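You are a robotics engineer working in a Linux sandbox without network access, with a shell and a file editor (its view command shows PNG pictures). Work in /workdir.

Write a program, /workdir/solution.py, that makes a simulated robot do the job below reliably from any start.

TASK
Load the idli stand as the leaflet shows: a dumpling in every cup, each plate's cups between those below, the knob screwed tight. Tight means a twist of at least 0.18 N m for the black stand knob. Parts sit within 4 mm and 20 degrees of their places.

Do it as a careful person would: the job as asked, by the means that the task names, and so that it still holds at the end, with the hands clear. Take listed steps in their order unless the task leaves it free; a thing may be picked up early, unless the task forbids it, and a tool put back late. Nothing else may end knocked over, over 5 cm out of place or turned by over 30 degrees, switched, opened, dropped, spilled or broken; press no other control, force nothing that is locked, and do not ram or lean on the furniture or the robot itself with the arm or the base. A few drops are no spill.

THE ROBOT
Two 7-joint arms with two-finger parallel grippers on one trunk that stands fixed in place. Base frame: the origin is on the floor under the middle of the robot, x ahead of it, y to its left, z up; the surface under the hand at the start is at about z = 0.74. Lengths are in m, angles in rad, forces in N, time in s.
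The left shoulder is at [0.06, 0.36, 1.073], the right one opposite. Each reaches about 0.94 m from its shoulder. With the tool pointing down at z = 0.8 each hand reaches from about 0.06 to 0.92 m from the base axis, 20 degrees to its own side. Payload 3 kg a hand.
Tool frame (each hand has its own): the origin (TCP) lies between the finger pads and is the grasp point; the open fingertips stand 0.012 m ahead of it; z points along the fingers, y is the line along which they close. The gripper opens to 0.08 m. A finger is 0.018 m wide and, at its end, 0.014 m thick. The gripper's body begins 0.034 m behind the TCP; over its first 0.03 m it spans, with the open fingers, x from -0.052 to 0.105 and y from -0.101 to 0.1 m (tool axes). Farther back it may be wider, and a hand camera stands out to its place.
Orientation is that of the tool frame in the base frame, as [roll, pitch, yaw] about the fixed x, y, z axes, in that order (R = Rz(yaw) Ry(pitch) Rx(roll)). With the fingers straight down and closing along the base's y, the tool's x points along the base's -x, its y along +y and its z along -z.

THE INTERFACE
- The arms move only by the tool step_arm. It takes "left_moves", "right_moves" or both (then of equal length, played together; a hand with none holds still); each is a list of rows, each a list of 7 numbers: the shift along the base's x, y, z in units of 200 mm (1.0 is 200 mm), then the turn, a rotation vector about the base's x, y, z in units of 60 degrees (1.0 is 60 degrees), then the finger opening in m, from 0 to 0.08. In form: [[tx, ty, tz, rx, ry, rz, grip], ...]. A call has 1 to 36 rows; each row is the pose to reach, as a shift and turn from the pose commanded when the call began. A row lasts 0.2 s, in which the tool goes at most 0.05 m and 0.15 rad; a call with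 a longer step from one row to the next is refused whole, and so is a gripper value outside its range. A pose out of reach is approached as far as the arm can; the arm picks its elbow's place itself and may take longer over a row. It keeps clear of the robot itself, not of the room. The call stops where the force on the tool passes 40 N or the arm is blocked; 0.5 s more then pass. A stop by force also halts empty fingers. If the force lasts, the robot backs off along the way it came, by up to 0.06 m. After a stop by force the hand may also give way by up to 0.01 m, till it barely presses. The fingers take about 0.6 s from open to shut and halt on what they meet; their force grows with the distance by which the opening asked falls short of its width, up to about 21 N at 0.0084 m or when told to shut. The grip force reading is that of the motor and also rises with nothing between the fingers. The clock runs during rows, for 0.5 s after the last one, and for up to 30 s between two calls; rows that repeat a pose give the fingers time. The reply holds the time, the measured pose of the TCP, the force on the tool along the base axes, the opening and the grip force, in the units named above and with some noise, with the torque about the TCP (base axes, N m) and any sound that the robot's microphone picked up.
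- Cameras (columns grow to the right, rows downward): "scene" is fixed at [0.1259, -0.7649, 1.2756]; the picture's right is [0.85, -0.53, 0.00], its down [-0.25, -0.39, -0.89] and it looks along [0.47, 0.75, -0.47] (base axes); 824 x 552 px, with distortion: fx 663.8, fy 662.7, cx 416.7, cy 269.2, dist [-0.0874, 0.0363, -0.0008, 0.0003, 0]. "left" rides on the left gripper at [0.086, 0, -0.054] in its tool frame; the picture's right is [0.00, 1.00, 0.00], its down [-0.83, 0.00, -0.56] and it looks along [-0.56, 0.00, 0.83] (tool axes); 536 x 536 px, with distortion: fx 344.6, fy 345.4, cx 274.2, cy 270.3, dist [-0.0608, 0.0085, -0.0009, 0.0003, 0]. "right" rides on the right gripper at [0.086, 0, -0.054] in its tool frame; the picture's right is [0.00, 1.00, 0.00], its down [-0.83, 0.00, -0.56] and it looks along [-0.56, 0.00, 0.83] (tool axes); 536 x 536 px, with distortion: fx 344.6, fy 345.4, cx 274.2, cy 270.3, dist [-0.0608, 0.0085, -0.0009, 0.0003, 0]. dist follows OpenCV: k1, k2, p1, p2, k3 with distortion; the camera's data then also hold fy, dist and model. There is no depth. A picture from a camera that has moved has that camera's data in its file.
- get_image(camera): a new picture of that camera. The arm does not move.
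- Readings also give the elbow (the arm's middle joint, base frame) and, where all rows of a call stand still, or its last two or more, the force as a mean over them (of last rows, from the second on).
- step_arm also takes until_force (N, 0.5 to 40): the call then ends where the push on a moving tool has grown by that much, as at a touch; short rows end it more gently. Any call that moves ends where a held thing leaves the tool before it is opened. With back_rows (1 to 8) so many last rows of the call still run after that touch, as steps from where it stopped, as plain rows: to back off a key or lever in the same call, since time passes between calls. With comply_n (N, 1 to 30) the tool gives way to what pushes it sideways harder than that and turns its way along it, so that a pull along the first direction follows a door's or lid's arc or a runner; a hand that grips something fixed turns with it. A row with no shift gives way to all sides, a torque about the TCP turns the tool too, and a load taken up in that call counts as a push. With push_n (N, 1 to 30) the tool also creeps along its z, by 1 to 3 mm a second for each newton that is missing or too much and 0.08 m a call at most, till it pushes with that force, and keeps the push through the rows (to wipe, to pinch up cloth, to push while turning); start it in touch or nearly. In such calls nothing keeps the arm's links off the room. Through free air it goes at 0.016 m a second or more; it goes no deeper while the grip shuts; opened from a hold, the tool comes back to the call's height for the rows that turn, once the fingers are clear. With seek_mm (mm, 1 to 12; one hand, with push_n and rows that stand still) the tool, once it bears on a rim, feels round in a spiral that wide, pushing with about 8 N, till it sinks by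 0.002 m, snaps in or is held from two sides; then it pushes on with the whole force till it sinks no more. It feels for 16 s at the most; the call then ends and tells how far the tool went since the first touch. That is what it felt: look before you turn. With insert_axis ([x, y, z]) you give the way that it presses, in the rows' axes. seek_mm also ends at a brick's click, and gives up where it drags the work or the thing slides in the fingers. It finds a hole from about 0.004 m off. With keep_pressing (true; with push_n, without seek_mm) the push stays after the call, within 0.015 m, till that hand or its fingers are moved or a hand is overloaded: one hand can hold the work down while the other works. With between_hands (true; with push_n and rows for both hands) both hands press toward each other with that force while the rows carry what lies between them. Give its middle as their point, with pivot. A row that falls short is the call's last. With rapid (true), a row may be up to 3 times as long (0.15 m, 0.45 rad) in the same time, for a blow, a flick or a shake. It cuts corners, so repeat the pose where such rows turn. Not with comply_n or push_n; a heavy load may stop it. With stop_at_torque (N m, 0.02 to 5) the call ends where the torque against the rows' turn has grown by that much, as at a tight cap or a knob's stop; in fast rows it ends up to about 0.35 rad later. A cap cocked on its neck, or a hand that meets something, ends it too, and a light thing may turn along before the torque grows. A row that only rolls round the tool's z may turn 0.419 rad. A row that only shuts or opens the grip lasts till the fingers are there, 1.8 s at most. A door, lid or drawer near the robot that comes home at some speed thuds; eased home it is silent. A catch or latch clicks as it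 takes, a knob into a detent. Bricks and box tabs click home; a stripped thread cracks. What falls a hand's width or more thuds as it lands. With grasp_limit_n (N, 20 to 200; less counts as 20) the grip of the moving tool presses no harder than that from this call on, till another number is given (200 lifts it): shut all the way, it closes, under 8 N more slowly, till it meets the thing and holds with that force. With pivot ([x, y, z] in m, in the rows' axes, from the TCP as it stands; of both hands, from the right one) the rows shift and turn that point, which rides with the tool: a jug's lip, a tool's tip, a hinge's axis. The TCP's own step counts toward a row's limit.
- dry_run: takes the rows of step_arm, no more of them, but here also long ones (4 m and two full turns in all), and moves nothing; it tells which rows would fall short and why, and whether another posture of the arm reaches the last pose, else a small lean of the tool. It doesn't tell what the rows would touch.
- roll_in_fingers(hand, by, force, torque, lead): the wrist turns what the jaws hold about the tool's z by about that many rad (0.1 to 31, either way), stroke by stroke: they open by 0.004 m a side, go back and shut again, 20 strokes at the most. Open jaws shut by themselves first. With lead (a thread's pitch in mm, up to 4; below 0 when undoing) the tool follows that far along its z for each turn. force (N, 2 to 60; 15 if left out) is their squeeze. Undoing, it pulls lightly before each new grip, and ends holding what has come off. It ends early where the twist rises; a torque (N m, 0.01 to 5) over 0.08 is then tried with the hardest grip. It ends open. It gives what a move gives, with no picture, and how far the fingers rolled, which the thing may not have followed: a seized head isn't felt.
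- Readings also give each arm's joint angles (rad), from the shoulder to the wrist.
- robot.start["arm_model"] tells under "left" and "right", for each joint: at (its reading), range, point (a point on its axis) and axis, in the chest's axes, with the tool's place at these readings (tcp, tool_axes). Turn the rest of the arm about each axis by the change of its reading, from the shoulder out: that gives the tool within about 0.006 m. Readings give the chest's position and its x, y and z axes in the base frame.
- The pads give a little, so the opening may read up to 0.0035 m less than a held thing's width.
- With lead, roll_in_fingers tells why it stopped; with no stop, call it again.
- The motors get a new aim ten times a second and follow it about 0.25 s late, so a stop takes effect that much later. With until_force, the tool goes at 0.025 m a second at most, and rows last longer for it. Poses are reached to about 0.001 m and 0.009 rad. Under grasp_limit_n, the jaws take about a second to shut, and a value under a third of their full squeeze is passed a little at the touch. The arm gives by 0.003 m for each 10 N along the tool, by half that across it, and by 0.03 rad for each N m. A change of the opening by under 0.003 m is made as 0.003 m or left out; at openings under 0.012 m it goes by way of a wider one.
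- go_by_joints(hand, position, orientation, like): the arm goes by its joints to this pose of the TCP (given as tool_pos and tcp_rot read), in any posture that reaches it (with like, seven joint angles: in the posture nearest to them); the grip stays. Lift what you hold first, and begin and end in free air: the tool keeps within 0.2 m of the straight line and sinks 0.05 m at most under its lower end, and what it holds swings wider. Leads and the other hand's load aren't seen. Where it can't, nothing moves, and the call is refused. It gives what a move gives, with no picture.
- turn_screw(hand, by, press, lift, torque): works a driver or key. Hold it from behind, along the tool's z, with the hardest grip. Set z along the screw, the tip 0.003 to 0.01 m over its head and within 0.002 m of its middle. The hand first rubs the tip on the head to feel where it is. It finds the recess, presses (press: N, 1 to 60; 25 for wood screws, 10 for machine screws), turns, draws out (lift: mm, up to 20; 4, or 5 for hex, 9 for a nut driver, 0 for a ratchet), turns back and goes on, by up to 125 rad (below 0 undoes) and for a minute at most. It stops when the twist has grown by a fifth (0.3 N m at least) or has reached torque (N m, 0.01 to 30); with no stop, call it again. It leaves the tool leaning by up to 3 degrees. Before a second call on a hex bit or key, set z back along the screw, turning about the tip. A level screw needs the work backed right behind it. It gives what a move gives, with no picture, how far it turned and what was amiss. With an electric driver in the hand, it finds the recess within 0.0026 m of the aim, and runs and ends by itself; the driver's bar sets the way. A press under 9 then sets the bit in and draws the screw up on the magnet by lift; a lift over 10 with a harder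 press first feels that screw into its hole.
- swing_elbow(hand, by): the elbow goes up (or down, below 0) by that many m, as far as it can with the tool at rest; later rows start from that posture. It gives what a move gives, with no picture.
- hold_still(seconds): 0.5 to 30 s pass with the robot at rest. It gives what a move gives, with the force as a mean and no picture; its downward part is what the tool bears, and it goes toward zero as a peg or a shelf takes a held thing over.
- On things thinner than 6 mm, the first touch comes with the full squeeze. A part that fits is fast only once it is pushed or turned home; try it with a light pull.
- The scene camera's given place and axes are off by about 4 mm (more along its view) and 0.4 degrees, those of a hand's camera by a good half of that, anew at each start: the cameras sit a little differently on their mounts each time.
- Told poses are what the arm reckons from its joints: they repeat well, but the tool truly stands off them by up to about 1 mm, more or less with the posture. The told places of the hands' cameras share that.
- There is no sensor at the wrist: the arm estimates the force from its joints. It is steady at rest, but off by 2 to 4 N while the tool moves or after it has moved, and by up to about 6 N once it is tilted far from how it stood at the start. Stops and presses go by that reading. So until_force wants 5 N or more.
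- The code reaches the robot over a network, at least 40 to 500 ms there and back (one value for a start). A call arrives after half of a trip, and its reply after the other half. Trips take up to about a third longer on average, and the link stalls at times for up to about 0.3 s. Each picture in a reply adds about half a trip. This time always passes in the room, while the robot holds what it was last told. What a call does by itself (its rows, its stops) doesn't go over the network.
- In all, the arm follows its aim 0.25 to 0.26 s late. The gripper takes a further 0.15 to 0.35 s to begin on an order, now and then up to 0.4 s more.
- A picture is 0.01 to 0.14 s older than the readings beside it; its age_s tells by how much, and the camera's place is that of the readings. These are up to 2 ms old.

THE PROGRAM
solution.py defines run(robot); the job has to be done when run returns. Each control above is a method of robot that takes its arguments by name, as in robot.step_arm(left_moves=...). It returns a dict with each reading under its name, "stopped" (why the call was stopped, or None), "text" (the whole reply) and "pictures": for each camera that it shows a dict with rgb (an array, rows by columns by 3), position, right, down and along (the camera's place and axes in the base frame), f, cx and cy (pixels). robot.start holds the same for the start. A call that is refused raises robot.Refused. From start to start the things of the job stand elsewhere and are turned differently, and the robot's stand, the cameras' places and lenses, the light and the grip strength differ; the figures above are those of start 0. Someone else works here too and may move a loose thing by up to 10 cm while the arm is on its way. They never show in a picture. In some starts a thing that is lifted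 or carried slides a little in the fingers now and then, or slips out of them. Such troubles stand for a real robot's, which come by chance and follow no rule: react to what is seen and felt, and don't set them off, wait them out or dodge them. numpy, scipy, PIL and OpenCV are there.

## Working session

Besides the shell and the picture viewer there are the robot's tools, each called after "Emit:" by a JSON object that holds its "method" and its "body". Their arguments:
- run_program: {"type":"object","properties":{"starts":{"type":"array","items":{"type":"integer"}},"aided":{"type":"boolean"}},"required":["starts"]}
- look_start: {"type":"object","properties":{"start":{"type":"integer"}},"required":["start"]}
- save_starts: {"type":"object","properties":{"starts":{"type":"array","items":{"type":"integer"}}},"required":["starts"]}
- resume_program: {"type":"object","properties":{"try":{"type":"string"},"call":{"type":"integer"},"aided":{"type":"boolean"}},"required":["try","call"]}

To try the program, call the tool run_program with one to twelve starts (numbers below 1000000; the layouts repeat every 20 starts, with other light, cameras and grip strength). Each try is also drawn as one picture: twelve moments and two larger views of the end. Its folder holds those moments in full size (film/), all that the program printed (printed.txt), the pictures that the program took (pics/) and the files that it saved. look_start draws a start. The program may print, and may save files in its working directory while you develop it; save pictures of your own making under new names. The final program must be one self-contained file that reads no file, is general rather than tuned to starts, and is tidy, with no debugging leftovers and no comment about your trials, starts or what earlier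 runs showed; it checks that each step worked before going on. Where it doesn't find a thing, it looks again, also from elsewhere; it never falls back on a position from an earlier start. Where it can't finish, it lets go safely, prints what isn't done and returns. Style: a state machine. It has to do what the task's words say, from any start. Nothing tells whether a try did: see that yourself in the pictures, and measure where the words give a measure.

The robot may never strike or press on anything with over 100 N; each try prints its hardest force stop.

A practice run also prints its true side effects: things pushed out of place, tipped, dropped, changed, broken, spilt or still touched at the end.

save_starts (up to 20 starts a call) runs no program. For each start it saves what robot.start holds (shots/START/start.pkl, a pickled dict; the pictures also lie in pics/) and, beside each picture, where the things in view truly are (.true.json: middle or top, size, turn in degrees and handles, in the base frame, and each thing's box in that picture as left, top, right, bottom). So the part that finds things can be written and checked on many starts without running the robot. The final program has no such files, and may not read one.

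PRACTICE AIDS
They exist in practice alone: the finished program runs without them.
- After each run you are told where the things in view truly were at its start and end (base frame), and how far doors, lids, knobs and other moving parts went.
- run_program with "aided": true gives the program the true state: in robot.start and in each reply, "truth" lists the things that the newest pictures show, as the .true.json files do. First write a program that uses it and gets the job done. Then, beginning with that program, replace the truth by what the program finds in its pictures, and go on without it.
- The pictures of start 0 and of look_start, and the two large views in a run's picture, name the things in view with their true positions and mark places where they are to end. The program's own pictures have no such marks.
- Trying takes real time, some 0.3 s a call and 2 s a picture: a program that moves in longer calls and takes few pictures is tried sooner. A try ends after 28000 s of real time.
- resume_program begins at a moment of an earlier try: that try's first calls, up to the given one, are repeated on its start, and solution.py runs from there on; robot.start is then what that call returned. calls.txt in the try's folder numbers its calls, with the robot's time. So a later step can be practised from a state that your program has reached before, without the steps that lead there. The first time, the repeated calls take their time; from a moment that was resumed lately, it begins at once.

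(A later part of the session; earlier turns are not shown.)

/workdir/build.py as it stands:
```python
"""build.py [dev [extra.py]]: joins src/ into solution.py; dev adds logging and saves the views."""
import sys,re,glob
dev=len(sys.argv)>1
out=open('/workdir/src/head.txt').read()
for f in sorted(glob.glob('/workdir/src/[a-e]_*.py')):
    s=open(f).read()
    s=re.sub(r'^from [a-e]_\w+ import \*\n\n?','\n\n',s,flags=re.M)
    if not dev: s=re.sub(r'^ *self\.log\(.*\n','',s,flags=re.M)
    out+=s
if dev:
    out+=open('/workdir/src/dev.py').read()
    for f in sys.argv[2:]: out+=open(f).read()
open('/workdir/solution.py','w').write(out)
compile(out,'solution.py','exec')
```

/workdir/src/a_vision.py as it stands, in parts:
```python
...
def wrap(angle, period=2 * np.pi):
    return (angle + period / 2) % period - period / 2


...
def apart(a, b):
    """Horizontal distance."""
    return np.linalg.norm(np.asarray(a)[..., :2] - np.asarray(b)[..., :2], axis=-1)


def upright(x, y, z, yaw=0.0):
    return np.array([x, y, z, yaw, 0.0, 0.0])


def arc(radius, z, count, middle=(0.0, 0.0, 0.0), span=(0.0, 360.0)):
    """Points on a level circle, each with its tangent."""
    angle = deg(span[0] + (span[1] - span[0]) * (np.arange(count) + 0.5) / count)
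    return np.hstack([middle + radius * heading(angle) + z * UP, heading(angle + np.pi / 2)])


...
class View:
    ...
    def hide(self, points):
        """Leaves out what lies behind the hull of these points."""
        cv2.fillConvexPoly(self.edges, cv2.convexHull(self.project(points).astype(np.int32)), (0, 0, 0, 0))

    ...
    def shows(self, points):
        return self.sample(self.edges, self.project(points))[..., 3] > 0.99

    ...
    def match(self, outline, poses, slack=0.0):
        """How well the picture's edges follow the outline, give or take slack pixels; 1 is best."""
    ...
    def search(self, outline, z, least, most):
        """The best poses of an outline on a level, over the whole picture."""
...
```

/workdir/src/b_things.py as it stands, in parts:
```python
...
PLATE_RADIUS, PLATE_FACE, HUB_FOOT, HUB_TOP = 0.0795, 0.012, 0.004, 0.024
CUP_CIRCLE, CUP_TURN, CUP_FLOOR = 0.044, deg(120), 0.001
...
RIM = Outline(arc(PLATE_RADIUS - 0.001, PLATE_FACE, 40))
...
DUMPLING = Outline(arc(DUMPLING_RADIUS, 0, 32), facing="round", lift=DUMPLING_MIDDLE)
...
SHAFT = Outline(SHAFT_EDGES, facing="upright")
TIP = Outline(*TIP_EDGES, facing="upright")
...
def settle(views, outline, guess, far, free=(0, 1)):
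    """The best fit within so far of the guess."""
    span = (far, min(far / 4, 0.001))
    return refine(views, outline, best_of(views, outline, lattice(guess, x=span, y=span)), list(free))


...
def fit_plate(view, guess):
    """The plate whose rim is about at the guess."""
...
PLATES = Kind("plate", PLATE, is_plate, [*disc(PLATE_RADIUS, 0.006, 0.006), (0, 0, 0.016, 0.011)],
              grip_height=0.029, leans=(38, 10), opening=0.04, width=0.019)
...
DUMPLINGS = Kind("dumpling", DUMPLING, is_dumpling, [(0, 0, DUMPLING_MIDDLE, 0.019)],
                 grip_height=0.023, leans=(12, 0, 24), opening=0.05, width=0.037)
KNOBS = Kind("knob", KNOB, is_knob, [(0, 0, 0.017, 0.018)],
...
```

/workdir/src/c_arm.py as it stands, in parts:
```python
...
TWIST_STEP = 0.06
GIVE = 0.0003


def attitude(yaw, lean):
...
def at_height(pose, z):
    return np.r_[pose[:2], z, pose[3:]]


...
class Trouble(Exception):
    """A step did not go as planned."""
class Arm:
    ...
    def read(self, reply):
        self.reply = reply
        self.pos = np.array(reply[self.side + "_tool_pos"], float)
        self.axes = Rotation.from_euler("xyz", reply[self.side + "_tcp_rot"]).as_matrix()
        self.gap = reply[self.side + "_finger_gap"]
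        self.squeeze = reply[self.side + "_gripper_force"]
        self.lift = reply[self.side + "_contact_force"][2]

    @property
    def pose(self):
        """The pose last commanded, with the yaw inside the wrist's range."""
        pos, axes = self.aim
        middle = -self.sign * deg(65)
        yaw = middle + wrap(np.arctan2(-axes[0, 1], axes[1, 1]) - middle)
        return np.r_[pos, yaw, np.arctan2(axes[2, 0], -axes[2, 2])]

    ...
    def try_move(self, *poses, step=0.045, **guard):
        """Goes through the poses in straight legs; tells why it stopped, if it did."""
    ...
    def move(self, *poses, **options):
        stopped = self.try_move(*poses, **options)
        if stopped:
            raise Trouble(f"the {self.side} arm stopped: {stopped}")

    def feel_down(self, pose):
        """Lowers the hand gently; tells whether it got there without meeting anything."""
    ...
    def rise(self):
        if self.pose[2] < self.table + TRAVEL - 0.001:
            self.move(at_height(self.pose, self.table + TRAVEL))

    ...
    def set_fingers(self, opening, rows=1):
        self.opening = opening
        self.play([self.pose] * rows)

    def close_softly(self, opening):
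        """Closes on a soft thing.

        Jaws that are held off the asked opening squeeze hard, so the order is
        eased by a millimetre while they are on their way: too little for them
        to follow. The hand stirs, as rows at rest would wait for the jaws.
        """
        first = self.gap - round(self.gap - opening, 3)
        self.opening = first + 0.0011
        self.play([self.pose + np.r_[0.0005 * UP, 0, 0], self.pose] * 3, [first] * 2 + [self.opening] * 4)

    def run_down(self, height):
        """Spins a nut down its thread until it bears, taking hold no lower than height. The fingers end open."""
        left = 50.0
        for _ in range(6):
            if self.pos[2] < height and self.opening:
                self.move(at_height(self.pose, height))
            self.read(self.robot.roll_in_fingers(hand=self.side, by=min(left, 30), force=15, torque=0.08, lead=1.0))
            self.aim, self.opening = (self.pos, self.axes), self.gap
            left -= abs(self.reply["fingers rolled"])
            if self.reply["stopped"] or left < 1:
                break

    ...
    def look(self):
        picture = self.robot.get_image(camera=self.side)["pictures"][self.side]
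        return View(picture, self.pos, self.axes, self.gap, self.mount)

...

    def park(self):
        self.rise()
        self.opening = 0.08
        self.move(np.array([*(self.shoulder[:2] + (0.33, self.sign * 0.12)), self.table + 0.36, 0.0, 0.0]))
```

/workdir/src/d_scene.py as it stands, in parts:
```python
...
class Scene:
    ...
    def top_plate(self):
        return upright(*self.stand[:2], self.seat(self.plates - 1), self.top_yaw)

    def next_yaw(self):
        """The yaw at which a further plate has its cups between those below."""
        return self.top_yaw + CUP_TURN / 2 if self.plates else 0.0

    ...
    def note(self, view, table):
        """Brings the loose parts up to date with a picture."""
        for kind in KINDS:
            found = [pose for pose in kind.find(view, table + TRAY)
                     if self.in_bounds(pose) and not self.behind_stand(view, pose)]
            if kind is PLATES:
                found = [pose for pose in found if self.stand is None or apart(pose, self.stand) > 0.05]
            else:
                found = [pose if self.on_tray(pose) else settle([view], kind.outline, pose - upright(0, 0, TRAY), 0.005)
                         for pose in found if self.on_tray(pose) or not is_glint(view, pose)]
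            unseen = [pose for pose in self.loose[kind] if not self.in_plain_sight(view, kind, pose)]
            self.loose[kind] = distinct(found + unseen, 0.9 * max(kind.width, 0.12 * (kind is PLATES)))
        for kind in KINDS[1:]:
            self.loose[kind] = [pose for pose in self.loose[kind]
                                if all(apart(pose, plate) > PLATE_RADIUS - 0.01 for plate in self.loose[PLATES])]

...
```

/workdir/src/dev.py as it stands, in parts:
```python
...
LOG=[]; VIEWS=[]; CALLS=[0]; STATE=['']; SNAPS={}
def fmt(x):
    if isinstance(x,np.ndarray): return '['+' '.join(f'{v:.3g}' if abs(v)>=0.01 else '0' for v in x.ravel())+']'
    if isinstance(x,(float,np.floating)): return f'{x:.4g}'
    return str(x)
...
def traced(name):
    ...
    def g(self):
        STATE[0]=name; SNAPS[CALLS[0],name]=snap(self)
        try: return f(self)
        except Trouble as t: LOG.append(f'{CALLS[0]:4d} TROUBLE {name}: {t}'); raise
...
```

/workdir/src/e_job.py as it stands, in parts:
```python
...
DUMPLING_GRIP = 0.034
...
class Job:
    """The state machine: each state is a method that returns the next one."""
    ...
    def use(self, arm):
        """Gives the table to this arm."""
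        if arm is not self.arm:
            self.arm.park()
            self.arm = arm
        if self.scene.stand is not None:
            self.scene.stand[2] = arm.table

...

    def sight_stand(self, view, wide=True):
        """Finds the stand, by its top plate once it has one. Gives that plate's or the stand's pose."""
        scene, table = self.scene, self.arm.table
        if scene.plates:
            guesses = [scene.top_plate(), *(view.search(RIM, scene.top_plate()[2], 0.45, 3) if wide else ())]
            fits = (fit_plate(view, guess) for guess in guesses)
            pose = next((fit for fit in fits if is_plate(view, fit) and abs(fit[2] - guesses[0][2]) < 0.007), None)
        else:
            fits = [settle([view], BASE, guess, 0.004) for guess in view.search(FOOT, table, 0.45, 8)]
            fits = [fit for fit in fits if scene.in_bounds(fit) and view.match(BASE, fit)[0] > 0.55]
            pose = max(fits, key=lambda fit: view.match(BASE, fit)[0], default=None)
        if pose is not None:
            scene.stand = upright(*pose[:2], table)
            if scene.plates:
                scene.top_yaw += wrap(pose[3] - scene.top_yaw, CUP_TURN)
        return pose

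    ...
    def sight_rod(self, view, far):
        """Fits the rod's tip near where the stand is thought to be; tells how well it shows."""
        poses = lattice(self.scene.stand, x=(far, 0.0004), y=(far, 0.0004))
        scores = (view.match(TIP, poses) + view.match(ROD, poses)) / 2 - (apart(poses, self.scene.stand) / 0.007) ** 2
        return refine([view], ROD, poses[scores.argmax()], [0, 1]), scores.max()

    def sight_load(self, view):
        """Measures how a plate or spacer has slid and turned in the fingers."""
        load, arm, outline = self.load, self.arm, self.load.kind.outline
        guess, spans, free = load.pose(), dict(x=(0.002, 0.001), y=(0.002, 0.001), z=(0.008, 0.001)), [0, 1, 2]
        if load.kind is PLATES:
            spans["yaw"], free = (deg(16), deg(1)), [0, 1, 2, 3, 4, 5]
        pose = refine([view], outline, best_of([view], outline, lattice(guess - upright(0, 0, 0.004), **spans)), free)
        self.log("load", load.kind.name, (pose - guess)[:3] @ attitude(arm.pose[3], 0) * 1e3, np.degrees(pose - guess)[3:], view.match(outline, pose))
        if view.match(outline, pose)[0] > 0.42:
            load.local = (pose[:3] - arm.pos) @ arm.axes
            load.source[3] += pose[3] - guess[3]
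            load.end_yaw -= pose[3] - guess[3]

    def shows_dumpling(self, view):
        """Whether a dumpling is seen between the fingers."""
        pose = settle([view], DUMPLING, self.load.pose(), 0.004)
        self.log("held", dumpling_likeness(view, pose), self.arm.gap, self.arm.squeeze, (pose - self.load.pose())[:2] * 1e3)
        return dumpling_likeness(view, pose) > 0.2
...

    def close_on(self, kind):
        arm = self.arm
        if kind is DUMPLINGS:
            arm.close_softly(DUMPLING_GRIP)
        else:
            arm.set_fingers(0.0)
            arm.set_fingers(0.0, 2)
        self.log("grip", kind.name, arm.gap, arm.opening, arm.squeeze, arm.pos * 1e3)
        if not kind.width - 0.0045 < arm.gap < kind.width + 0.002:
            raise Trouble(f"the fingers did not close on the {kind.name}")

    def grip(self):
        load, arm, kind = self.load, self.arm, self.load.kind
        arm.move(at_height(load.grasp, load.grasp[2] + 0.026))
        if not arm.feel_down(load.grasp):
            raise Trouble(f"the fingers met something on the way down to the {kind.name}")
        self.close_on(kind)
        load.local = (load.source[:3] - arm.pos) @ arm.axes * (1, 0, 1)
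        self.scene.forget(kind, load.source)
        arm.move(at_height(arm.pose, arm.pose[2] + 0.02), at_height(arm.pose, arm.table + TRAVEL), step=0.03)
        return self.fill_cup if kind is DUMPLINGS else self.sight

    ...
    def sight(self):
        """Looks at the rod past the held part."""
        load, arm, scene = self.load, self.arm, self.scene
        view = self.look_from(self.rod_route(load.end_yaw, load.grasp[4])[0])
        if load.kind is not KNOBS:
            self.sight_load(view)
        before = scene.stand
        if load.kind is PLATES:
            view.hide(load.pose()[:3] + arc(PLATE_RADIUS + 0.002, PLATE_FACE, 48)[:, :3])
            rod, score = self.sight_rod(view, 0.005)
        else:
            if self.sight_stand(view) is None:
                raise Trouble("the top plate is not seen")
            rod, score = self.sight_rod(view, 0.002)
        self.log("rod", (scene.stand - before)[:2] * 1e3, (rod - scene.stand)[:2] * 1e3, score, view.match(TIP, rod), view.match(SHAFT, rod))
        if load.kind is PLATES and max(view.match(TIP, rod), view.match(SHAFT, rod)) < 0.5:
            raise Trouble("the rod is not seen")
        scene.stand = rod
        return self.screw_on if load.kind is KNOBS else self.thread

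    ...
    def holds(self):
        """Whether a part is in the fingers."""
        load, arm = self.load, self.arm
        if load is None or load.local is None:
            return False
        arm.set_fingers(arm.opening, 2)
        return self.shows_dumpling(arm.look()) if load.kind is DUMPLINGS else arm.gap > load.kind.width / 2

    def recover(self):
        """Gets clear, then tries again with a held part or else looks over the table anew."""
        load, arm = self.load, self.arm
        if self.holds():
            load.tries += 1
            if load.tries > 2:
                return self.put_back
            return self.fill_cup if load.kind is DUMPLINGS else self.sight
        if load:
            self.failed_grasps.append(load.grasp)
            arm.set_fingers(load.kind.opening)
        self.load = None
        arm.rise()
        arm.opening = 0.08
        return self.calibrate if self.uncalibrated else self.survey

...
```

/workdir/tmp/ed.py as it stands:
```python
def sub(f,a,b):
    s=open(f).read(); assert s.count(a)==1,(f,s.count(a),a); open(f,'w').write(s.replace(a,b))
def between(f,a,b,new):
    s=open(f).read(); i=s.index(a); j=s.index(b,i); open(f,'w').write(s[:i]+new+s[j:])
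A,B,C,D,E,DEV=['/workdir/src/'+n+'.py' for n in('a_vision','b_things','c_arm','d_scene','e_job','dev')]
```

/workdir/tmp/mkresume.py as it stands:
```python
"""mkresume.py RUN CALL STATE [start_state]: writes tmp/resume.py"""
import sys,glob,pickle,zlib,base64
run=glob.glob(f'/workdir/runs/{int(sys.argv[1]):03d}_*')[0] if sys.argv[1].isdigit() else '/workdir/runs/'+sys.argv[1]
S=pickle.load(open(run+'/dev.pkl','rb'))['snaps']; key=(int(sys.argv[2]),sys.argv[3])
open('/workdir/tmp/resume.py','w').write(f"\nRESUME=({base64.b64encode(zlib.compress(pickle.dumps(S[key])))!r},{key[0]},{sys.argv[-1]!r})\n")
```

```bash
cd /workdir && PYTHONPATH=tmp python - <<'E'
from ed import *
between(C,'    def close_softly','    def run_down','''    def set_loosely(self, opening):
        """Sets the empty jaws so that a soft thing can be wedged between them.

        Jaws that are held off the asked opening squeeze hard, so the order is
        then eased by a millimetre or so: too little for them to follow.
        """
        self.set_fingers(self.gap - round(self.gap - opening, 3))
        self.set_fingers(self.opening, 2)
        self.opening = self.gap + 0.0013

''')
sub(C,'''        self.lift = reply[self.side + "_contact_force"][2]
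''','''        self.lift = reply[self.side + "_contact_force"][2]
        self.joints = np.array(reply[self.side + "_joint angles"])
''')
sub(C,'''GIVE = 0.0003
''','''GIVE = 0.0003
ELBOW_UP = [-0.35, -0.6, 0.0, 2.6, 0.0, 1.1, -0.35]
''')
between(C,'    def park(self):','self.table + 0.36, 0.0, 0.0]))','''    def has_drifted(self):
        """Whether the elbow has wandered so far that the shoulder may come to the end of its range."""
        return abs(self.joints[2]) > 0.9

    def park(self):
        """Takes the hand off to its own side and sets the elbow upright."""
        self.rise()
        self.move(np.array([*(self.shoulder[:2] + (0.33, self.sign * 0.12)), ''')
sub(C,'self.table + 0.36, 0.0, 0.0]))','''self.table + 0.36, 0.0, 0.0]))
        if abs(self.joints[2]) > 0.4:
            self.read(self.robot.go_by_joints(hand=self.side, position=self.pos.tolist(),
                                              orientation=self.reply[self.side + "_tcp_rot"], like=ELBOW_UP))
            self.aim = self.pos, self.axes''')
sub(B,'leans=(12, 0, 24), opening=0.05','leans=(12, 0, 24), opening=0.04')
sub(E,'''        if arm is not self.arm:
            self.arm.park()
            self.arm = arm
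''','''        if arm is not self.arm or arm.has_drifted():
            self.arm.park()
            self.arm = arm
''')
sub(E,'''            fits = (fit_plate(view, guess) for guess in guesses)
''','''            fits = (fit_plate(view, guess) for guess in guesses if apart(guess, scene.stand) < 0.125)
''')
sub(E,'def sight_stand(self, view, wide=True):','def sight_stand(self, view):')
sub(E,'*(view.search(RIM, scene.top_plate()[2], 0.45, 3) if wide else ())]','*view.search(RIM, scene.top_plate()[2], 0.45, 4)]')
sub(E,'''            load.end_yaw -= pose[3] - guess[3]
''','')
sub(E,'''        if kind is PLATES:
            load.end_yaw -= wrap(seen[3] - load.source[3], CUP_TURN)
''','')
between(E,'        before = scene.stand\n','        scene.stand = rod','''        if load.kind is PLATES:
            view.hide(load.pose()[:3] + arc(PLATE_RADIUS + 0.002, PLATE_FACE, 48)[:, :3])
        before = scene.stand
        plate_seen = scene.plates > 0 and self.sight_stand(view) is not None
        if apart(scene.stand, before) > 0.01:
            return self.sight
        rod = self.sight_rod(view, 0.002 if plate_seen else 0.005)
        self.log("rod", plate_seen, (scene.stand - before)[:2] * 1e3, (rod - scene.stand)[:2] * 1e3, view.match(TIP, rod), view.match(SHAFT, rod))
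        if not plate_seen and max(view.match(TIP, rod), view.match(SHAFT, rod)) < 0.48:
            raise Trouble("the rod is not seen")
        if load.kind is PLATES:
            load.end_yaw += wrap(scene.next_yaw() - load.pose()[3], CUP_TURN)
''')
sub(E,'''"""Fits the rod's tip near where the stand is thought to be; tells how well it shows."""''','''"""Fits the rod's tip near where the stand is thought to be."""''')
sub(E,'[0, 1]), scores.max()','[0, 1])')
between(E,'    def close_on','        load.local = (load.source','''    def close_on(self, kind):
        arm = self.arm
        arm.set_fingers(0.0)
        arm.set_fingers(0.0, 2)
        self.log("grip", kind.name, arm.gap, arm.opening, arm.squeeze, arm.pos * 1e3)
        if not kind.width - 0.0045 < arm.gap < kind.width + 0.002:
            raise Trouble(f"the fingers did not close on the {kind.name}")

    def grip(self):
        """Takes the part up. A dumpling is not squeezed: the fingers are slid down over it."""
        load, arm, kind = self.load, self.arm, self.load.kind
        arm.move(at_height(load.grasp, load.grasp[2] + 0.026))
        if kind is DUMPLINGS:
            arm.set_loosely(DUMPLING_GRIP)
            self.log("preset", arm.gap, arm.opening, arm.squeeze, arm.lift)
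        if not arm.feel_down(load.grasp):
            raise Trouble(f"the fingers met something on the way down to the {kind.name}")
        if kind is not DUMPLINGS:
            self.close_on(kind)
        self.log("grip" if kind is DUMPLINGS else "down", kind.name, arm.gap, arm.opening, arm.squeeze, arm.lift, (arm.pos - load.grasp[:3]) * 1e3)
''')
sub(E,'''        arm.rise()
        arm.opening = 0.08
        return self.calibrate''','''        arm.rise()
        arm.opening = 0.08
        return self.calibrate''')
sub(E,'''        if self.holds():
            load.tries += 1
            if load.tries > 2:''','''        if self.holds():
            self.use(arm)
            load.tries += 1
            if load.tries > 2:''')
sub(DEV,"        STATE[0]=name; SNAPS","        if name in('approach','fill_cup','sight','inspect'): LOG.append(f'{CALLS[0]:4d} q {self.arm.side} {fmt(self.arm.joints)}')\n        STATE[0]=name; SNAPS")
E
python build.py dev && echo ok
```

```text
ok
```

Emit:
{"method": "run_program", "body": {"starts": [4,6]}}

```text
start 4: the program ran to its end; ended at 1092 s after 488 calls; force stops 0; side effects: dumpling is still touched; picture: runs/030_start4/film.png
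truly, at the start (base frame, m): idli stand middle [0.485, 0.162, 0.826], turned -93.0 degrees; idli plate middle [0.37, 0.526, 0.756], turned -90.0 degrees; rice dumpling middle [0.422, 0.399, 0.761], turned -90.0 degrees; rice dumpling middle [0.497, 0.399, 0.761], turned -40.0 degrees; rice dumpling middle [0.572, 0.399, 0.761], turned 10.0 degrees; steel spacer middle [0.332, 0.397, 0.754], turned -90.0 degrees; idli plate middle [0.368, -0.18, 0.756], turned -73.0 degrees; rice dumpling middle [0.417, -0.052, 0.761], turned -68.0 degrees; rice dumpling middle [0.492, -0.05, 0.761], turned -18.0 degrees; rice dumpling middle [0.567, -0.048, 0.761], turned 32.0 degrees; steel spacer middle [0.327, -0.052, 0.754], turned -88.0 degrees; idli plate middle [0.544, 0.526, 0.756], turned -60.0 degrees; rice dumpling middle [0.422, 0.329, 0.761], turned -50.0 degrees; rice dumpling middle [0.497, 0.329, 0.761], turned 0.0 degrees; rice dumpling middle [0.572, 0.329, 0.761], turned 50.0 degrees; steel spacer middle [0.383, 0.256, 0.75], turned 165.0 degrees
truly, at the end (base frame, m): idli stand middle [0.484, 0.161, 0.826], turned -93.0 degrees; idli plate middle [0.37, 0.526, 0.756], turned -90.0 degrees; rice dumpling middle [0.422, 0.399, 0.761], turned -90.0 degrees; rice dumpling middle [0.497, 0.399, 0.761], turned -40.0 degrees; rice dumpling middle [0.572, 0.399, 0.761], turned 10.0 degrees; steel spacer middle [0.332, 0.397, 0.754], turned -90.0 degrees; idli plate middle [0.368, -0.18, 0.756], turned -73.0 degrees; rice dumpling middle [0.417, -0.052, 0.761], turned -68.0 degrees; rice dumpling middle [0.492, -0.05, 0.761], turned -18.0 degrees; rice dumpling middle [0.567, -0.048, 0.761], turned 32.0 degrees; steel spacer middle [0.327, -0.052, 0.754],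 turned -88.0 degrees; idli plate middle [0.484, 0.161, 0.77], turned -95.0 degrees; rice dumpling middle [0.421, 0.329, 0.761], turned -47.0 degrees; rice dumpling middle [0.496, 0.329, 0.761], turned -2.0 degrees; rice dumpling middle [0.389, 0.479, 1.086], turned 16.0 degrees; steel spacer middle [0.383, 0.256, 0.75], turned 165.0 degrees
grip: the fingers met something on the way down to the dumpling
grip: the fingers met something on the way down to the dumpling
grip: the fingers met something on the way down to the dumpling
grip: the fingers met something on the way down to the dumpling
grip: the fingers met something on the way down to the dumpling
grip: the fingers met something on the way down to the dumpling
grip: the fingers met something on the way down to the dumpling
grip: the fingers met something on the way down to the dumpling
grip: the fingers met something on the way down to the dumpling
grip: the fingers met something on the way down to the dumpling
grip: the fingers met something on the way down to the dumpling
grip: the fingers met something on the way down to the dumpling
grip: the fingers met something on the way down to the dumpling
grip: the fingers met something on the way down to the dumpling
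grip: the fingers met something on the way down to the dumpling
Not done: the stand holds 1 of 4 plates, 0 of 12 dumplings and 0 of 3 spacers; the knob is not tight.

start 6: the program ran to its end; ended at 1210 s after 505 calls; force stops 0; side effects: none; picture: runs/030_start6/film.png
truly, at the start (base frame, m): idli stand middle [0.553, -0.052, 0.826], turned -96.0 degrees; idli plate middle [0.45, 0.328, 0.756], turned -88.0 degrees; rice dumpling middle [0.506, 0.202, 0.761], turned -88.0 degrees; rice dumpling middle [0.581, 0.205, 0.761], turned -38.0 degrees; rice dumpling middle [0.656, 0.207, 0.761], turned 12.0 degrees; steel spacer middle [0.416, 0.198, 0.754], turned -88.0 degrees; idli plate middle [0.477, -0.381, 0.756], turned -77.0 degrees; rice dumpling middle [0.533, -0.256, 0.761], turned -72.0 degrees; rice dumpling middle [0.608, -0.258, 0.761], turned -22.0 degrees; rice dumpling middle [0.683, -0.261, 0.761], turned 28.0 degrees; steel spacer middle [0.443, -0.251, 0.754], turned -92.0 degrees; idli plate middle [0.624, 0.333, 0.756], turned -58.0 degrees; rice dumpling middle [0.525, 0.126, 0.761], turned -27.0 degrees; rice dumpling middle [0.583, 0.135, 0.761], turned 2.0 degrees; rice dumpling middle [0.658, 0.137, 0.761], turned 52.0 degrees; steel spacer middle [0.443, 0.166, 0.754], turned -97.0 degrees
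truly, at the end (base frame, m): idli stand middle [0.553, -0.052, 0.826], turned -96.0 degrees; idli plate middle [0.45, 0.328, 0.756], turned -88.0 degrees; rice dumpling middle [0.506, 0.202, 0.761], turned -88.0 degrees; rice dumpling middle [0.581, 0.205, 0.761], turned -38.0 degrees; rice dumpling middle [0.656, 0.207, 0.761], turned 12.0 degrees; steel spacer middle [0.416, 0.198, 0.754], turned -88.0 degrees; idli plate middle [0.477, -0.381, 0.756], turned -77.0 degrees; rice dumpling middle [0.533, -0.256, 0.761], turned -72.0 degrees; rice dumpling middle [0.608, -0.258, 0.761], turned -22.0 degrees; rice dumpling middle [0.683, -0.261, 0.761], turned 28.0 degrees; steel spacer middle [0.443, -0.251, 0.754], turned -92.0 degrees; idli plate middle [0.553, -0.052, 0.771], turned -90.0 degrees; rice dumpling middle [0.519, 0.124, 0.761], turned -23.0 degrees; rice dumpling middle [0.581, 0.135, 0.761], turned 0.0 degrees; rice dumpling middle [0.66, 0.136, 0.761], turned 52.0 degrees; steel spacer middle [0.443, 0.166, 0.754], turned -97.0 degrees
grip: the fingers met something on the way down to the dumpling
grip: the fingers met something on the way down to the dumpling
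grip: the fingers met something on the way down to the dumpling
grip: the fingers met something on the way down to the dumpling
grip: the fingers met something on the way down to the dumpling
grip: the fingers met something on the way down to the dumpling
grip: the fingers met something on the way down to the dumpling
grip: the fingers met something on the way down to the dumpling
grip: the fingers met something on the way down to the dumpling
grip: the fingers met something on the way down to the dumpling
grip: the fingers met something on the way down to the dumpling
grip: the fingers met something on the way down to the dumpling
grip: the fingers met something on the way down to the dumpling
grip: the fingers met something on the way down to the dumpling
grip: the fingers met something on the way down to the dumpling
Not done: the stand holds 1 of 4 plates, 1 of 12 dumplings and 0 of 3 spacers; the knob is not tight.
```

```bash
cd /workdir && head -60 runs/030_start4/log.txt | cut -c1-200; grep -E "preset|grip d|held|go_by" runs/030_start6/log.txt | cut -c1-200
```

```text
  14 calib left [-0.924 -1.35 -2.48 -0.46 1.91 -0.983] 0.7439 0.2054
  28 calib right [1.73 -2.72 -1.88 6.83 1.42 -1.59] 0.7438 0.2413
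  46 survey {'plate': 4, 'spacer': 3, 'dumpling': 12, 'knob': 1} [0.486 0.163 0.74] 0.643
  46 q left [0.197 0.019 0.264 2.06 0.18 1.44 0.401]
  48 q left [0.192 -0.15 0.211 2.51 -0.038 0.899 -0.45]
  52 approach plate left [0.543 0.527 0.742 0.524] [90 38] 59.98 [0.32 -0.702 2.24 -0.116]
  56 grip plate 0.0176 0 35.4 [543 526 774]
  56 down plate 0.0176 0 35.4 0.8 [-0.169 -0.391 0.0489]
  57 q left [-0.312 0.216 -0.218 2.09 0.634 1.29 0.712]
  59 load plate [0.111 0.464 -0.65] [-0.755 0.404 -0.305] [0.85]
  59 rod False [0 0] [-0.785 -0.61] [0.624] [0.881]
  63 poke [-0.542 0.539 -9.95] [2.8, -0.2, -0.3]
  64 down True [-0.112 -0.393 0.543] None [1.6, -0.8, 0.7]
  67 q left [0.087 0.026 0.145 2.35 0.719 1.09 0.848]
  69 inspect plate dz 0.2366 yaw -4.899 at [484 161] [0.695] [0.0694 0.098 0] off [0 0 0] collar 0.003277 knob 0.223 0000
  69 q left [0.204 -0.101 0.305 2.48 0.239 0.801 1.21]
  72 approach dumpling left [0.497 0.33 0.744 0] [-30 12] -30 [-0.72 -0.727 0 0]
  75 preset 0.0339 0.0352 0 1
  76   ! grip step_arm stopped in row 4 (left hand): the force on the tool changed by as much as was asked; the commanded pose now lies on the row's line, as far along as the tool got []
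  77   ! grip step_arm stopped in row 3 (left hand): the force on the tool changed by as much as was asked; the commanded pose now lies on the row's line, as far along as the tool got []
  77 TROUBLE grip: the fingers met something on the way down to the dumpling
  96 survey {'plate': 3, 'spacer': 3, 'dumpling': 12, 'knob': 1} [0.484 0.159 0.74] 0.643
  96 q right [0.216 0.019 0.243 2.07 0.185 1.44 0.401]
  98 inspect None dz 0.3474 yaw -5.233 at [484 161] [0.758] [0.201 0.207 0.102] off [0 0 0] collar 0.1153 knob 0.1776 0000
  98 q right [0.508 0.435 0.429 1.77 -0.164 1.11 0.216]
 101 approach dumpling right [0.486 0.0296 0.744 0] [45 12] 45 [0.446 1.66 0 0]
 104 preset 0.0339 0.0352 0.1 1.9
 105   ! grip step_arm stopped in row 5 (right hand): the force on the tool changed by as much as was asked; the commanded pose now lies on the row's line, as far along as the tool got []
 106   ! grip step_arm stopped in row 2 (right hand): the force on the tool changed by as much as was asked; the commanded pose now lies on the row's line, as far along as the tool got []
 106 TROUBLE grip: the fingers met something on the way down to the dumpling
 125 survey {'plate': 3, 'spacer': 3, 'dumpling': 12, 'knob': 1} [0.484 0.165 0.74] 0.643
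 125 q left [0.346 0.023 0.117 2.06 0.176 1.44 0.405]
 127 inspect None dz -0.4733 yaw -4.862 at [484 161] [0.84] [0.25 0.329 0.385] off [0 0 0] collar 0.1287 knob 0.03436 0000
 127 q left [0.33 -0.15 0.066 2.52 -0.087 0.892 -0.508]
 130 approach dumpling left [0.496 0.33 0.744 0] [40 12] 40 [0.0989 -1.79 0 0]
 133 preset 0.0339 0.0352 0.1 0.6
 134   ! grip step_arm stopped in row 5 (left hand): the force on the tool changed by as much as was asked; the commanded pose now lies on the row's line, as far along as the tool got []
 135   ! grip step_arm stopped in row 2 (left hand): the force on the tool changed by as much as was asked; the commanded pose now lies on the row's line, as far along as the tool got []
 135 TROUBLE grip: the fingers met something on the way down to the dumpling
 154 survey {'plate': 3, 'spacer': 3, 'dumpling': 12, 'knob': 1} [0.484 0.159 0.74] 0.643
 154 q right [0.337 0.017 0.12 2.07 0.18 1.44 0.401]
 156 inspect None dz 0.2323 yaw -5.208 at [484 161] [0.734] [0.165 0.156 0.107] off [0 0 0] collar 0.1317 knob 0.1738 0000
 156 q right [0.602 0.424 0.328 1.76 -0.129 1.13 0.194]
 159 approach dumpling right [0.484 0.0297 0.744 0] [-20 12] -20 [0.514 1.08 0 0]
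 162 preset 0.0339 0.0352 0 1.3
 163   ! grip step_arm stopped in row 5 (right hand): the force on the tool changed by as much as was asked; the commanded pose now lies on the row's line, as far along as the tool got []
 164   ! grip step_arm stopped in row 2 (right hand): the force on the tool changed by as much as was asked; the commanded pose now lies on the row's line, as far along as the tool got []
 164 TROUBLE grip: the fingers met something on the way down to the dumpling
 183 survey {'plate': 3, 'spacer': 3, 'dumpling': 12, 'knob': 1} [0.484 0.165 0.74] 0.643
 183 q left [0.471 0.016 -0.012 2.06 0.185 1.44 0.408]
 185 inspect None dz -0.5242 yaw -4.86 at [484 161] [0.835] [0.231 0.316 0.355] off [0 0 0] collar 0.1389 knob 0.0177 0000
 185 q left [0.45 -0.152 -0.056 2.52 -0.103 0.901 -0.49]
 188 approach dumpling left [0.496 0.329 0.744 0] [-85 12] -85 [-0.496 -0.824 0 0]
 191 preset 0.0339 0.0352 0 -0.4
 192   ! grip step_arm stopped in row 4 (left hand): the force on the tool changed by as much as was asked; the commanded pose now lies on the row's line, as far along as the tool got []
 193   ! grip step_arm stopped in row 3 (left hand): the force on the tool changed by as much as was asked; the commanded pose now lies on the row's line, as far along as the tool got []
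 193 TROUBLE grip: the fingers met something on the way down to the dumpling
 213 survey {'plate': 3, 'spacer': 3, 'dumpling': 12, 'knob': 1} [0.484 0.159 0.74] 0.643
 213 q right [0.499 0.021 -0.04 2.06 0.185 1.44 0.401]
 215 inspect None dz 0.4333 yaw -5.178 at [485 161] [0.726] [0.0891 0.0547 0.0766] off [0 0 0] collar 0.1535 knob 0.2114 0000
  73 preset 0.0338 0.0351 0.1 -0.5
 102 preset 0.034 0.0353 0.1 -0.2
 131 preset 0.034 0.0353 0 0.2
 161 preset 0.034 0.0353 0 -0.3
 191 preset 0.034 0.0353 0 0.5
 220 preset 0.0345 0.0358 0.1 -0.3
 249 preset 0.034 0.0353 0 -1.8
 278 preset 0.0338 0.0351 0.1 0
 307 preset 0.034 0.0353 0.1 0.5
 336 preset 0.034 0.0353 0 -0.8
 365 preset 0.0337 0.035 0.1 -0.1
 395 preset 0.0345 0.0358 0 -0.4
 397 grip dumpling 0.035 0.0358 1.7 2.7 [0.461 -0.351 0.585]
 400 held 0.5001 0.0348 0.6 [-0.627 0.2]
 413 preset 0.0338 0.0351 0 -0.3
 443 preset 0.034 0.0353 0 0.9
 472 preset 0.034 0.0353 0.1 0.9
 501 preset 0.0337 0.035 0.1 -0.6
```

```bash
cd /workdir && grep -h -A12 '"rice dumpling"' shots/4/pics/*scene*.true.json | tr -d ' \n' | cut -c1-600; echo; cat > tmp/x2.py <<'E'
def exp(self):
    load,arm,scene=self.load,self.arm,self.scene; R=self.robot
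    arm.read(R.hold_still(seconds=0.5)); arm.opening=0.04
    top=at_height(load.grasp, load.grasp[2] + 0.026)
    arm.move(top)
    def st(n=3):
        o=[(arm.gap*1e3,arm.squeeze)]
        for k in range(n): arm.set_fingers(arm.opening,1); o.append((arm.gap*1e3,arm.squeeze))
        return ' '.join('%.1f/%.1f'%x for x in o)
    for P,d in ((37,1.6),(37.5,1.8),(38,2.0),(37,2.4)):
        arm.set_fingers(0.045); arm.set_fingers(P/1e3); a=st(1); arm.set_fingers(arm.gap-d/1e3); self.log('air',P,d,a,'ask',arm.opening*1e3,st(2))
    for P,d in ((38,1.7),(38,1.7),(37,1.7),(37,1.7),(37.5,1.7),(37,1.7)):
        arm.set_fingers(0.045); arm.set_fingers(P/1e3); a=st(1); l0=arm.lift
        ok=arm.feel_down(load.grasp); b=st(1); l1=arm.lift
        arm.set_fingers(arm.gap-d/1e3); c=st(4)
        arm.move(at_height(load.grasp, load.grasp[2] + 0.008)); e=st(1)
        load.local = (load.source[:3] - load.grasp[:3]) @ arm.axes * (1, 0, 1)
        v=arm.look(); p=settle([v],DUMPLING,load.pose(),0.008,free=(0,1,2))
        self.log('try',P,a,'|',ok,l0,l1,b,'| ask',arm.opening*1e3,c,'| up',e,(p-load.pose())[:3]*1e3)
        arm.move(load.grasp); arm.set_fingers(0.045); arm.move(top)
Job.exp=exp
E
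python tmp/mkresume.py 030_start4 72 grip exp && python build.py dev tmp/x2.py tmp/resume.py
```

```text
{"time_s":0.0,"things":[{"name":"idlistand","centre":[0.485,0.162,0.826],"size":[0.12,0.12,0.172],"yaw":-93.0,"tilt":0,"foot_top_z":[0.74,0.912],"box":[375,167,438,267]},{"name":"idliplate","centre":[0.37,0.526,0.756],"size":[0.156,0.156,0.024],"yaw":-90.0,"tilt":0,"foot_top_z":[0.744,0.768],"box":[303,362,413,456]},{"name":"ricedumpling","centre":[0.422,0.399,0.761],"size":[0.038,0.038,0.034],"yaw":-90.0,"tilt":0,"foot_top_z":[0.744,0.778],"box":[359,321,384,344]},{"name":"ricedumpling","centre":[0.497,0.399,0.761],"size":[0.038,0.038,0.034],"yaw":-40.0,"tilt":0,"foot_top_z":[0.744,0.778],"bo
```

Emit:
{"method": "resume_program", "body": {"try": "030_start4", "call": 72}}

```text
start 4: the program ran to its end; ended at 278 s after 126 calls; force stops 0; side effects: none; picture: runs/031_start4/film.png
truly, at the start (base frame, m): idli stand middle [0.485, 0.162, 0.826], turned -93.0 degrees; idli plate middle [0.37, 0.526, 0.756], turned -90.0 degrees; rice dumpling middle [0.422, 0.399, 0.761], turned -90.0 degrees; rice dumpling middle [0.497, 0.399, 0.761], turned -40.0 degrees; rice dumpling middle [0.572, 0.399, 0.761], turned 10.0 degrees; steel spacer middle [0.332, 0.397, 0.754], turned -90.0 degrees; idli plate middle [0.368, -0.18, 0.756], turned -73.0 degrees; rice dumpling middle [0.417, -0.052, 0.761], turned -68.0 degrees; rice dumpling middle [0.492, -0.05, 0.761], turned -18.0 degrees; rice dumpling middle [0.567, -0.048, 0.761], turned 32.0 degrees; steel spacer middle [0.327, -0.052, 0.754], turned -88.0 degrees; idli plate middle [0.544, 0.526, 0.756], turned -60.0 degrees; rice dumpling middle [0.422, 0.329, 0.761], turned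 -50.0 degrees; rice dumpling middle [0.497, 0.329, 0.761], turned 0.0 degrees; rice dumpling middle [0.572, 0.329, 0.761], turned 50.0 degrees; steel spacer middle [0.383, 0.256, 0.75], turned 165.0 degrees
truly, at the end (base frame, m): idli stand middle [0.484, 0.161, 0.826], turned -93.0 degrees; idli plate middle [0.37, 0.526, 0.756], turned -90.0 degrees; rice dumpling middle [0.422, 0.399, 0.761], turned -90.0 degrees; rice dumpling middle [0.497, 0.399, 0.761], turned -40.0 degrees; rice dumpling middle [0.572, 0.399, 0.761], turned 10.0 degrees; steel spacer middle [0.332, 0.397, 0.754], turned -90.0 degrees; idli plate middle [0.368, -0.18, 0.756], turned -73.0 degrees; rice dumpling middle [0.417, -0.052, 0.761], turned -68.0 degrees; rice dumpling middle [0.492, -0.05, 0.761], turned -18.0 degrees; rice dumpling middle [0.567, -0.048, 0.761], turned 32.0 degrees; steel spacer middle [0.327, -0.052, 0.754], turned -88.0 degrees; idli plate middle [0.484, 0.161, 0.77], turned -95.0 degrees; rice dumpling middle [0.422, 0.329, 0.761], turned -50.0 degrees; rice dumpling middle [0.498, 0.328, 0.761], turned -3.0 degrees; rice dumpling middle [0.572, 0.329, 0.761], turned 50.0 degrees; steel spacer middle [0.383, 0.256, 0.75], turned 165.0 degrees
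```

```bash
cd /workdir && cut -c1-260 runs/031_start4/log.txt
```

```text
  80 air 37 1.6 37.1/0.0 37.1/0.0 ask 35.5 37.1/0.0 37.1/0.0 37.1/0.1
  86 air 37.5 1.8 38.1/0.1 38.1/0.0 ask 36.3 38.1/0.0 38.1/0.1 38.1/0.0
  92 air 38 2 38.1/0.0 38.1/0.0 ask 36.1 34.9/0.1 34.9/0.1 34.9/0.0
  98 air 37 2.4 37.1/0.1 37.1/0.1 ask 34.7 33.9/0.0 33.9/0.1 33.9/0.2
 111 try 38 38.1/0.1 38.1/0.2 | True 0.5 0.9 38.1/0.1 38.1/0.1 | ask 36.4 38.1/0.2 38.1/0.0 38.1/0.0 38.1/0.2 38.1/0.1 | up 38.1/0.0 38.1/0.2 [-3.88 2.03 0.0167]
 127 try 38 38.1/0.0 38.1/0.1 | True 0.8 1.7 38.1/0.0 38.1/0.0 | ask 36.4 38.1/0.1 38.1/0.0 38.1/0.0 38.1/0.1 38.1/0.1 | up 38.1/0.0 38.1/0.0 [-5.8 0.905 1.07]
 134   ! exp step_arm stopped in row 5 (left hand): the force on the tool changed by as much as was asked; the commanded pose now lies on the row's line, as far along as the tool got []
 137   ! exp step_arm stopped in row 1 (left hand): the held thing left the tool; the commanded pose is now the measured one []
 144 try 37 37.1/0.0 37.1/0.1 | True 0.7 0.2 36.8/0.0 36.8/0.2 | ask 35.1 32.6/4.2 35.2/0.8 35.2/1.2 35.2/0.7 35.2/1.5 | up 35.2/0.9 35.2/1.4 [1.44 -0.955 0.495]
 151   ! exp step_arm stopped in row 5 (left hand): the force on the tool changed by as much as was asked; the commanded pose now lies on the row's line, as far along as the tool got []
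 154   ! exp step_arm stopped in row 1 (left hand): the held thing left the tool; the commanded pose is now the measured one []
 161 try 37 37.1/0.1 37.1/0.1 | True -0.5 -0.4 37.4/0.6 37.4/0.6 | ask 35.7 34.9/2.0 34.9/2.0 34.9/1.5 34.9/2.0 34.6/1.1 | up 34.6/0.9 34.6/1.6 [2.11 -1.67 0.0606]
 168   ! exp step_arm stopped in row 5 (left hand): the force on the tool changed by as much as was asked; the commanded pose now lies on the row's line, as far along as the tool got []
 171   ! exp step_arm stopped in row 1 (left hand): the held thing left the tool; the commanded pose is now the measured one []
 178 try 37.5 37.8/0.2 37.8/0.0 | True 0.2 0.8 37.8/0.3 37.8/0.1 | ask 36.1 35.2/1.4 35.2/0.8 35.2/1.0 35.2/1.6 35.2/1.3 | up 35.2/1.5 35.2/1.2 [1.67 -1.02 0.15]
 185   ! exp step_arm stopped in row 5 (left hand): the force on the tool changed by as much as was asked; the commanded pose now lies on the row's line, as far along as the tool got []
 188   ! exp step_arm stopped in row 1 (left hand): the held thing left the tool; the commanded pose is now the measured one []
 195 try 37 37.1/0.0 37.1/0.1 | True -0.8 1.2 37.8/0.6 36.8/0.2 | ask 35.1 34.2/1.6 34.2/1.8 34.2/1.4 34.2/2.0 34.2/2.0 | up 34.2/1.4 34.2/1.8 [2.17 -1.5 -0.247]
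cpu 1
```

```bash
cd /workdir && cat > tmp/x2.py <<'E'
def exp(self):
    load,arm,scene=self.load,self.arm,self.scene; R=self.robot
    arm.read(R.hold_still(seconds=0.5)); arm.opening=0.04
    top=at_height(load.grasp, load.grasp[2] + 0.026)
    arm.move(top)
    def st(n=3):
        o=[(arm.gap*1e3,arm.squeeze,'!'*bool(arm.reply['stopped']))]
        for k in range(n): arm.set_fingers(arm.opening,1); o.append((arm.gap*1e3,arm.squeeze,'!'*bool(arm.reply['stopped'])))
        return ' '.join('%.1f/%.1f%s'%x for x in o)
    arm.set_fingers(0.05); 
    for a in (40,41.2,42.4,43.6,44.8,43.6,42.4,41.2,40,38.8,50,40.3,50,40.6,50,35.4,50,35.7): arm.set_fingers(a/1e3); self.log('air',a,st(1))
    arm.set_fingers(0.045); arm.move(load.grasp)
    for A in (37,36.5,36,36,35.5,35.5,35,35,34.5):
        arm.set_fingers(0.055);arm.set_fingers(0.045); g=arm.gap*1e3; arm.set_fingers(A/1e3); self.log('plain from',g,'to',A,st(4))
    for P,d in ((39,2),(39,2),(38.5,2),(38.5,2),(38,2),(38,2),(38,2)):
        arm.set_fingers(0.055);arm.set_fingers(P/1e3); g=arm.gap*1e3; arm.set_fingers(arm.gap-d/1e3); self.log('short from',g,'ask',arm.opening*1e3,st(4))
    for P,e in ((36,0),(35,0),(35,0),(35,1.3),(34,0),(34,1.3)):
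        arm.set_fingers(0.045); arm.move(top); arm.set_fingers(P/1e3); g=arm.gap*1e3; arm.opening+=e/1e3
        arm.try_move(load.grasp,step=0.002); self.log('slide',P,e,g,arm.lift,st(4))
    arm.set_fingers(0.045); arm.move(top)
Job.exp=exp
E
python build.py dev tmp/x2.py tmp/resume.py
```

```text
(no output)
```

Emit:
{"method": "resume_program", "body": {"try": "030_start4", "call": 72}}

```text
start 4: the program ran to its end; ended at 380 s after 203 calls; force stops 0; side effects: none; picture: runs/032_start4/film.png
truly, at the start (base frame, m): idli stand middle [0.485, 0.162, 0.826], turned -93.0 degrees; idli plate middle [0.37, 0.526, 0.756], turned -90.0 degrees; rice dumpling middle [0.422, 0.399, 0.761], turned -90.0 degrees; rice dumpling middle [0.497, 0.399, 0.761], turned -40.0 degrees; rice dumpling middle [0.572, 0.399, 0.761], turned 10.0 degrees; steel spacer middle [0.332, 0.397, 0.754], turned -90.0 degrees; idli plate middle [0.368, -0.18, 0.756], turned -73.0 degrees; rice dumpling middle [0.417, -0.052, 0.761], turned -68.0 degrees; rice dumpling middle [0.492, -0.05, 0.761], turned -18.0 degrees; rice dumpling middle [0.567, -0.048, 0.761], turned 32.0 degrees; steel spacer middle [0.327, -0.052, 0.754], turned -88.0 degrees; idli plate middle [0.544, 0.526, 0.756], turned -60.0 degrees; rice dumpling middle [0.422, 0.329, 0.761], turned -50.0 degrees; rice dumpling middle [0.497, 0.329, 0.761], turned 0.0 degrees; rice dumpling middle [0.572, 0.329, 0.761], turned 50.0 degrees; steel spacer middle [0.383, 0.256, 0.75], turned 165.0 degrees
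truly, at the end (base frame, m): idli stand middle [0.484, 0.161, 0.826], turned -93.0 degrees; idli plate middle [0.37, 0.526, 0.756], turned -90.0 degrees; rice dumpling middle [0.422, 0.399, 0.761], turned -90.0 degrees; rice dumpling middle [0.497, 0.399, 0.761], turned -40.0 degrees; rice dumpling middle [0.572, 0.399, 0.761], turned 10.0 degrees; steel spacer middle [0.332, 0.397, 0.754], turned -90.0 degrees; idli plate middle [0.368, -0.18, 0.756], turned -73.0 degrees; rice dumpling middle [0.417, -0.052, 0.761], turned -68.0 degrees; rice dumpling middle [0.492, -0.05, 0.761], turned -18.0 degrees; rice dumpling middle [0.567, -0.048, 0.761], turned 32.0 degrees; steel spacer middle [0.327, -0.052, 0.754], turned -88.0 degrees; idli plate middle [0.484, 0.161, 0.77], turned -95.0 degrees; rice dumpling middle [0.422, 0.329, 0.761], turned -50.0 degrees; rice dumpling middle [0.496, 0.329, 0.761], turned -4.0 degrees; rice dumpling middle [0.572, 0.329, 0.761], turned 50.0 degrees; steel spacer middle [0.383, 0.256, 0.75], turned 165.0 degrees
```

```bash
cd /workdir && grep -v " ! " runs/032_start4/log.txt | cut -c1-200
```

```text
  77 air 40 40.0/0.0 40.0/0.0
  79 air 41.2 40.0/0.0 40.0/0.0
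  81 air 42.4 42.9/0.1 42.9/0.0
  83 air 43.6 42.9/0.1 42.9/0.0
  85 air 44.8 46.1/0.0 46.1/0.1
  87 air 43.6 42.9/0.0 42.9/0.1
  89 air 42.4 42.9/0.0 42.9/0.0
  91 air 41.2 42.9/0.1 42.9/0.1
  93 air 40 40.0/0.0 40.0/0.0
  95 air 38.8 40.0/0.1 40.0/0.1
  97 air 50 49.9/0.0 49.9/0.1
  99 air 40.3 40.0/0.2 40.0/0.1
 101 air 50 49.9/0.1 49.9/0.2
 103 air 40.6 41.0/0.1 41.0/0.1
 105 air 50 49.9/0.0 49.9/0.0
 107 air 35.4 34.9/0.0 34.9/0.0
 109 air 50 49.9/0.1 49.9/0.1
 111 air 35.7 35.8/0.0 35.8/0.1
 120 plain from 45.1 to 37 37.1/0.8 37.1/0.7 37.1/0.1 37.1/0.2 37.1/0.3
 127 plain from 45.1 to 36.5 36.2/0.9! 36.2/0.5 36.2/0.1 36.2/0.7 36.2/0.4
 134 plain from 45.4 to 36 29.4/10.8! 35.8/0.8 35.8/0.8 35.8/0.3 35.8/0.7
 141 plain from 44.8 to 36 36.2/1.4 35.8/0.6! 35.8/0.3 35.8/0.3 35.8/0.6
 148 plain from 44.8 to 35.5 30.7/16.8 35.5/0.9 35.5/1.1 35.5/0.7 35.5/0.4
 155 plain from 44.5 to 35.5 29.1/11.7! 35.5/0.0 35.5/1.0 35.5/0.1 35.5/0.4
 162 plain from 44.5 to 35 34.2/1.8! 33.9/0.9 33.9/1.4 33.9/0.7 33.9/1.2
 169 plain from 45.1 to 35 28.5/11.2! 35.5/0.7 35.5/0.4 35.5/0.4 35.5/0.7
 176 plain from 45.4 to 34.5 34.6/1.6 34.6/1.0! 34.6/0.9 34.6/0.8 34.6/1.0
 183 short from 38.7 ask 36.7 35.8/0.7 35.8/0.5 35.8/1.1 35.8/0.6 35.8/0.3
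 190 short from 38.7 ask 36.7 35.8/0.4 35.8/0.7 35.8/0.6 35.8/0.4 35.8/0.5
 197 short from 39 ask 37 35.8/0.6 35.8/0.8 35.8/0.1 35.8/1.0 35.8/0.3
 204 short from 38.1 ask 36.1 35.2/1.1 35.2/0.8 35.2/0.7 35.2/0.9 35.2/1.0
 211 short from 38.1 ask 36.1 35.2/0.6 35.2/0.8 35.2/0.7 35.2/1.0 35.2/0.2
 218 short from 38.4 ask 36.4 35.5/0.3 35.5/0.4 35.5/0.1 35.5/1.0 35.5/0.7
 225 short from 38.4 ask 36.4 35.5/0.3 35.5/0.7 35.5/0.2 35.5/0.5 35.5/0.3
 233 slide 36 0 35.5 2.5 35.8/0.9 35.8/0.1 35.8/0.2 35.8/0.7 35.8/0.3
 241 slide 35 0 34.6 3.1 35.2/1.8 34.9/0.1 34.9/0.8 34.9/0.7 34.9/0.2
 249 slide 35 0 34.9 3.4 35.5/1.6 34.9/0.6 34.9/0.7 35.2/0.3 35.2/0.7
 257 slide 35 1.3 35.2 2.7 35.5/1.6 35.2/0.3 35.2/0.1 35.2/0.3 35.2/0.3
 265 slide 34 0 34.2 10.3 34.9/4.2 34.6/0.1! 27.2/9.5 34.6/0.5 34.6/0.6
 273 slide 34 1.3 34.6 4.3 34.9/1.7 34.6/0.3 34.6/0.6 34.6/0.5 34.6/0.8
cpu 0
```

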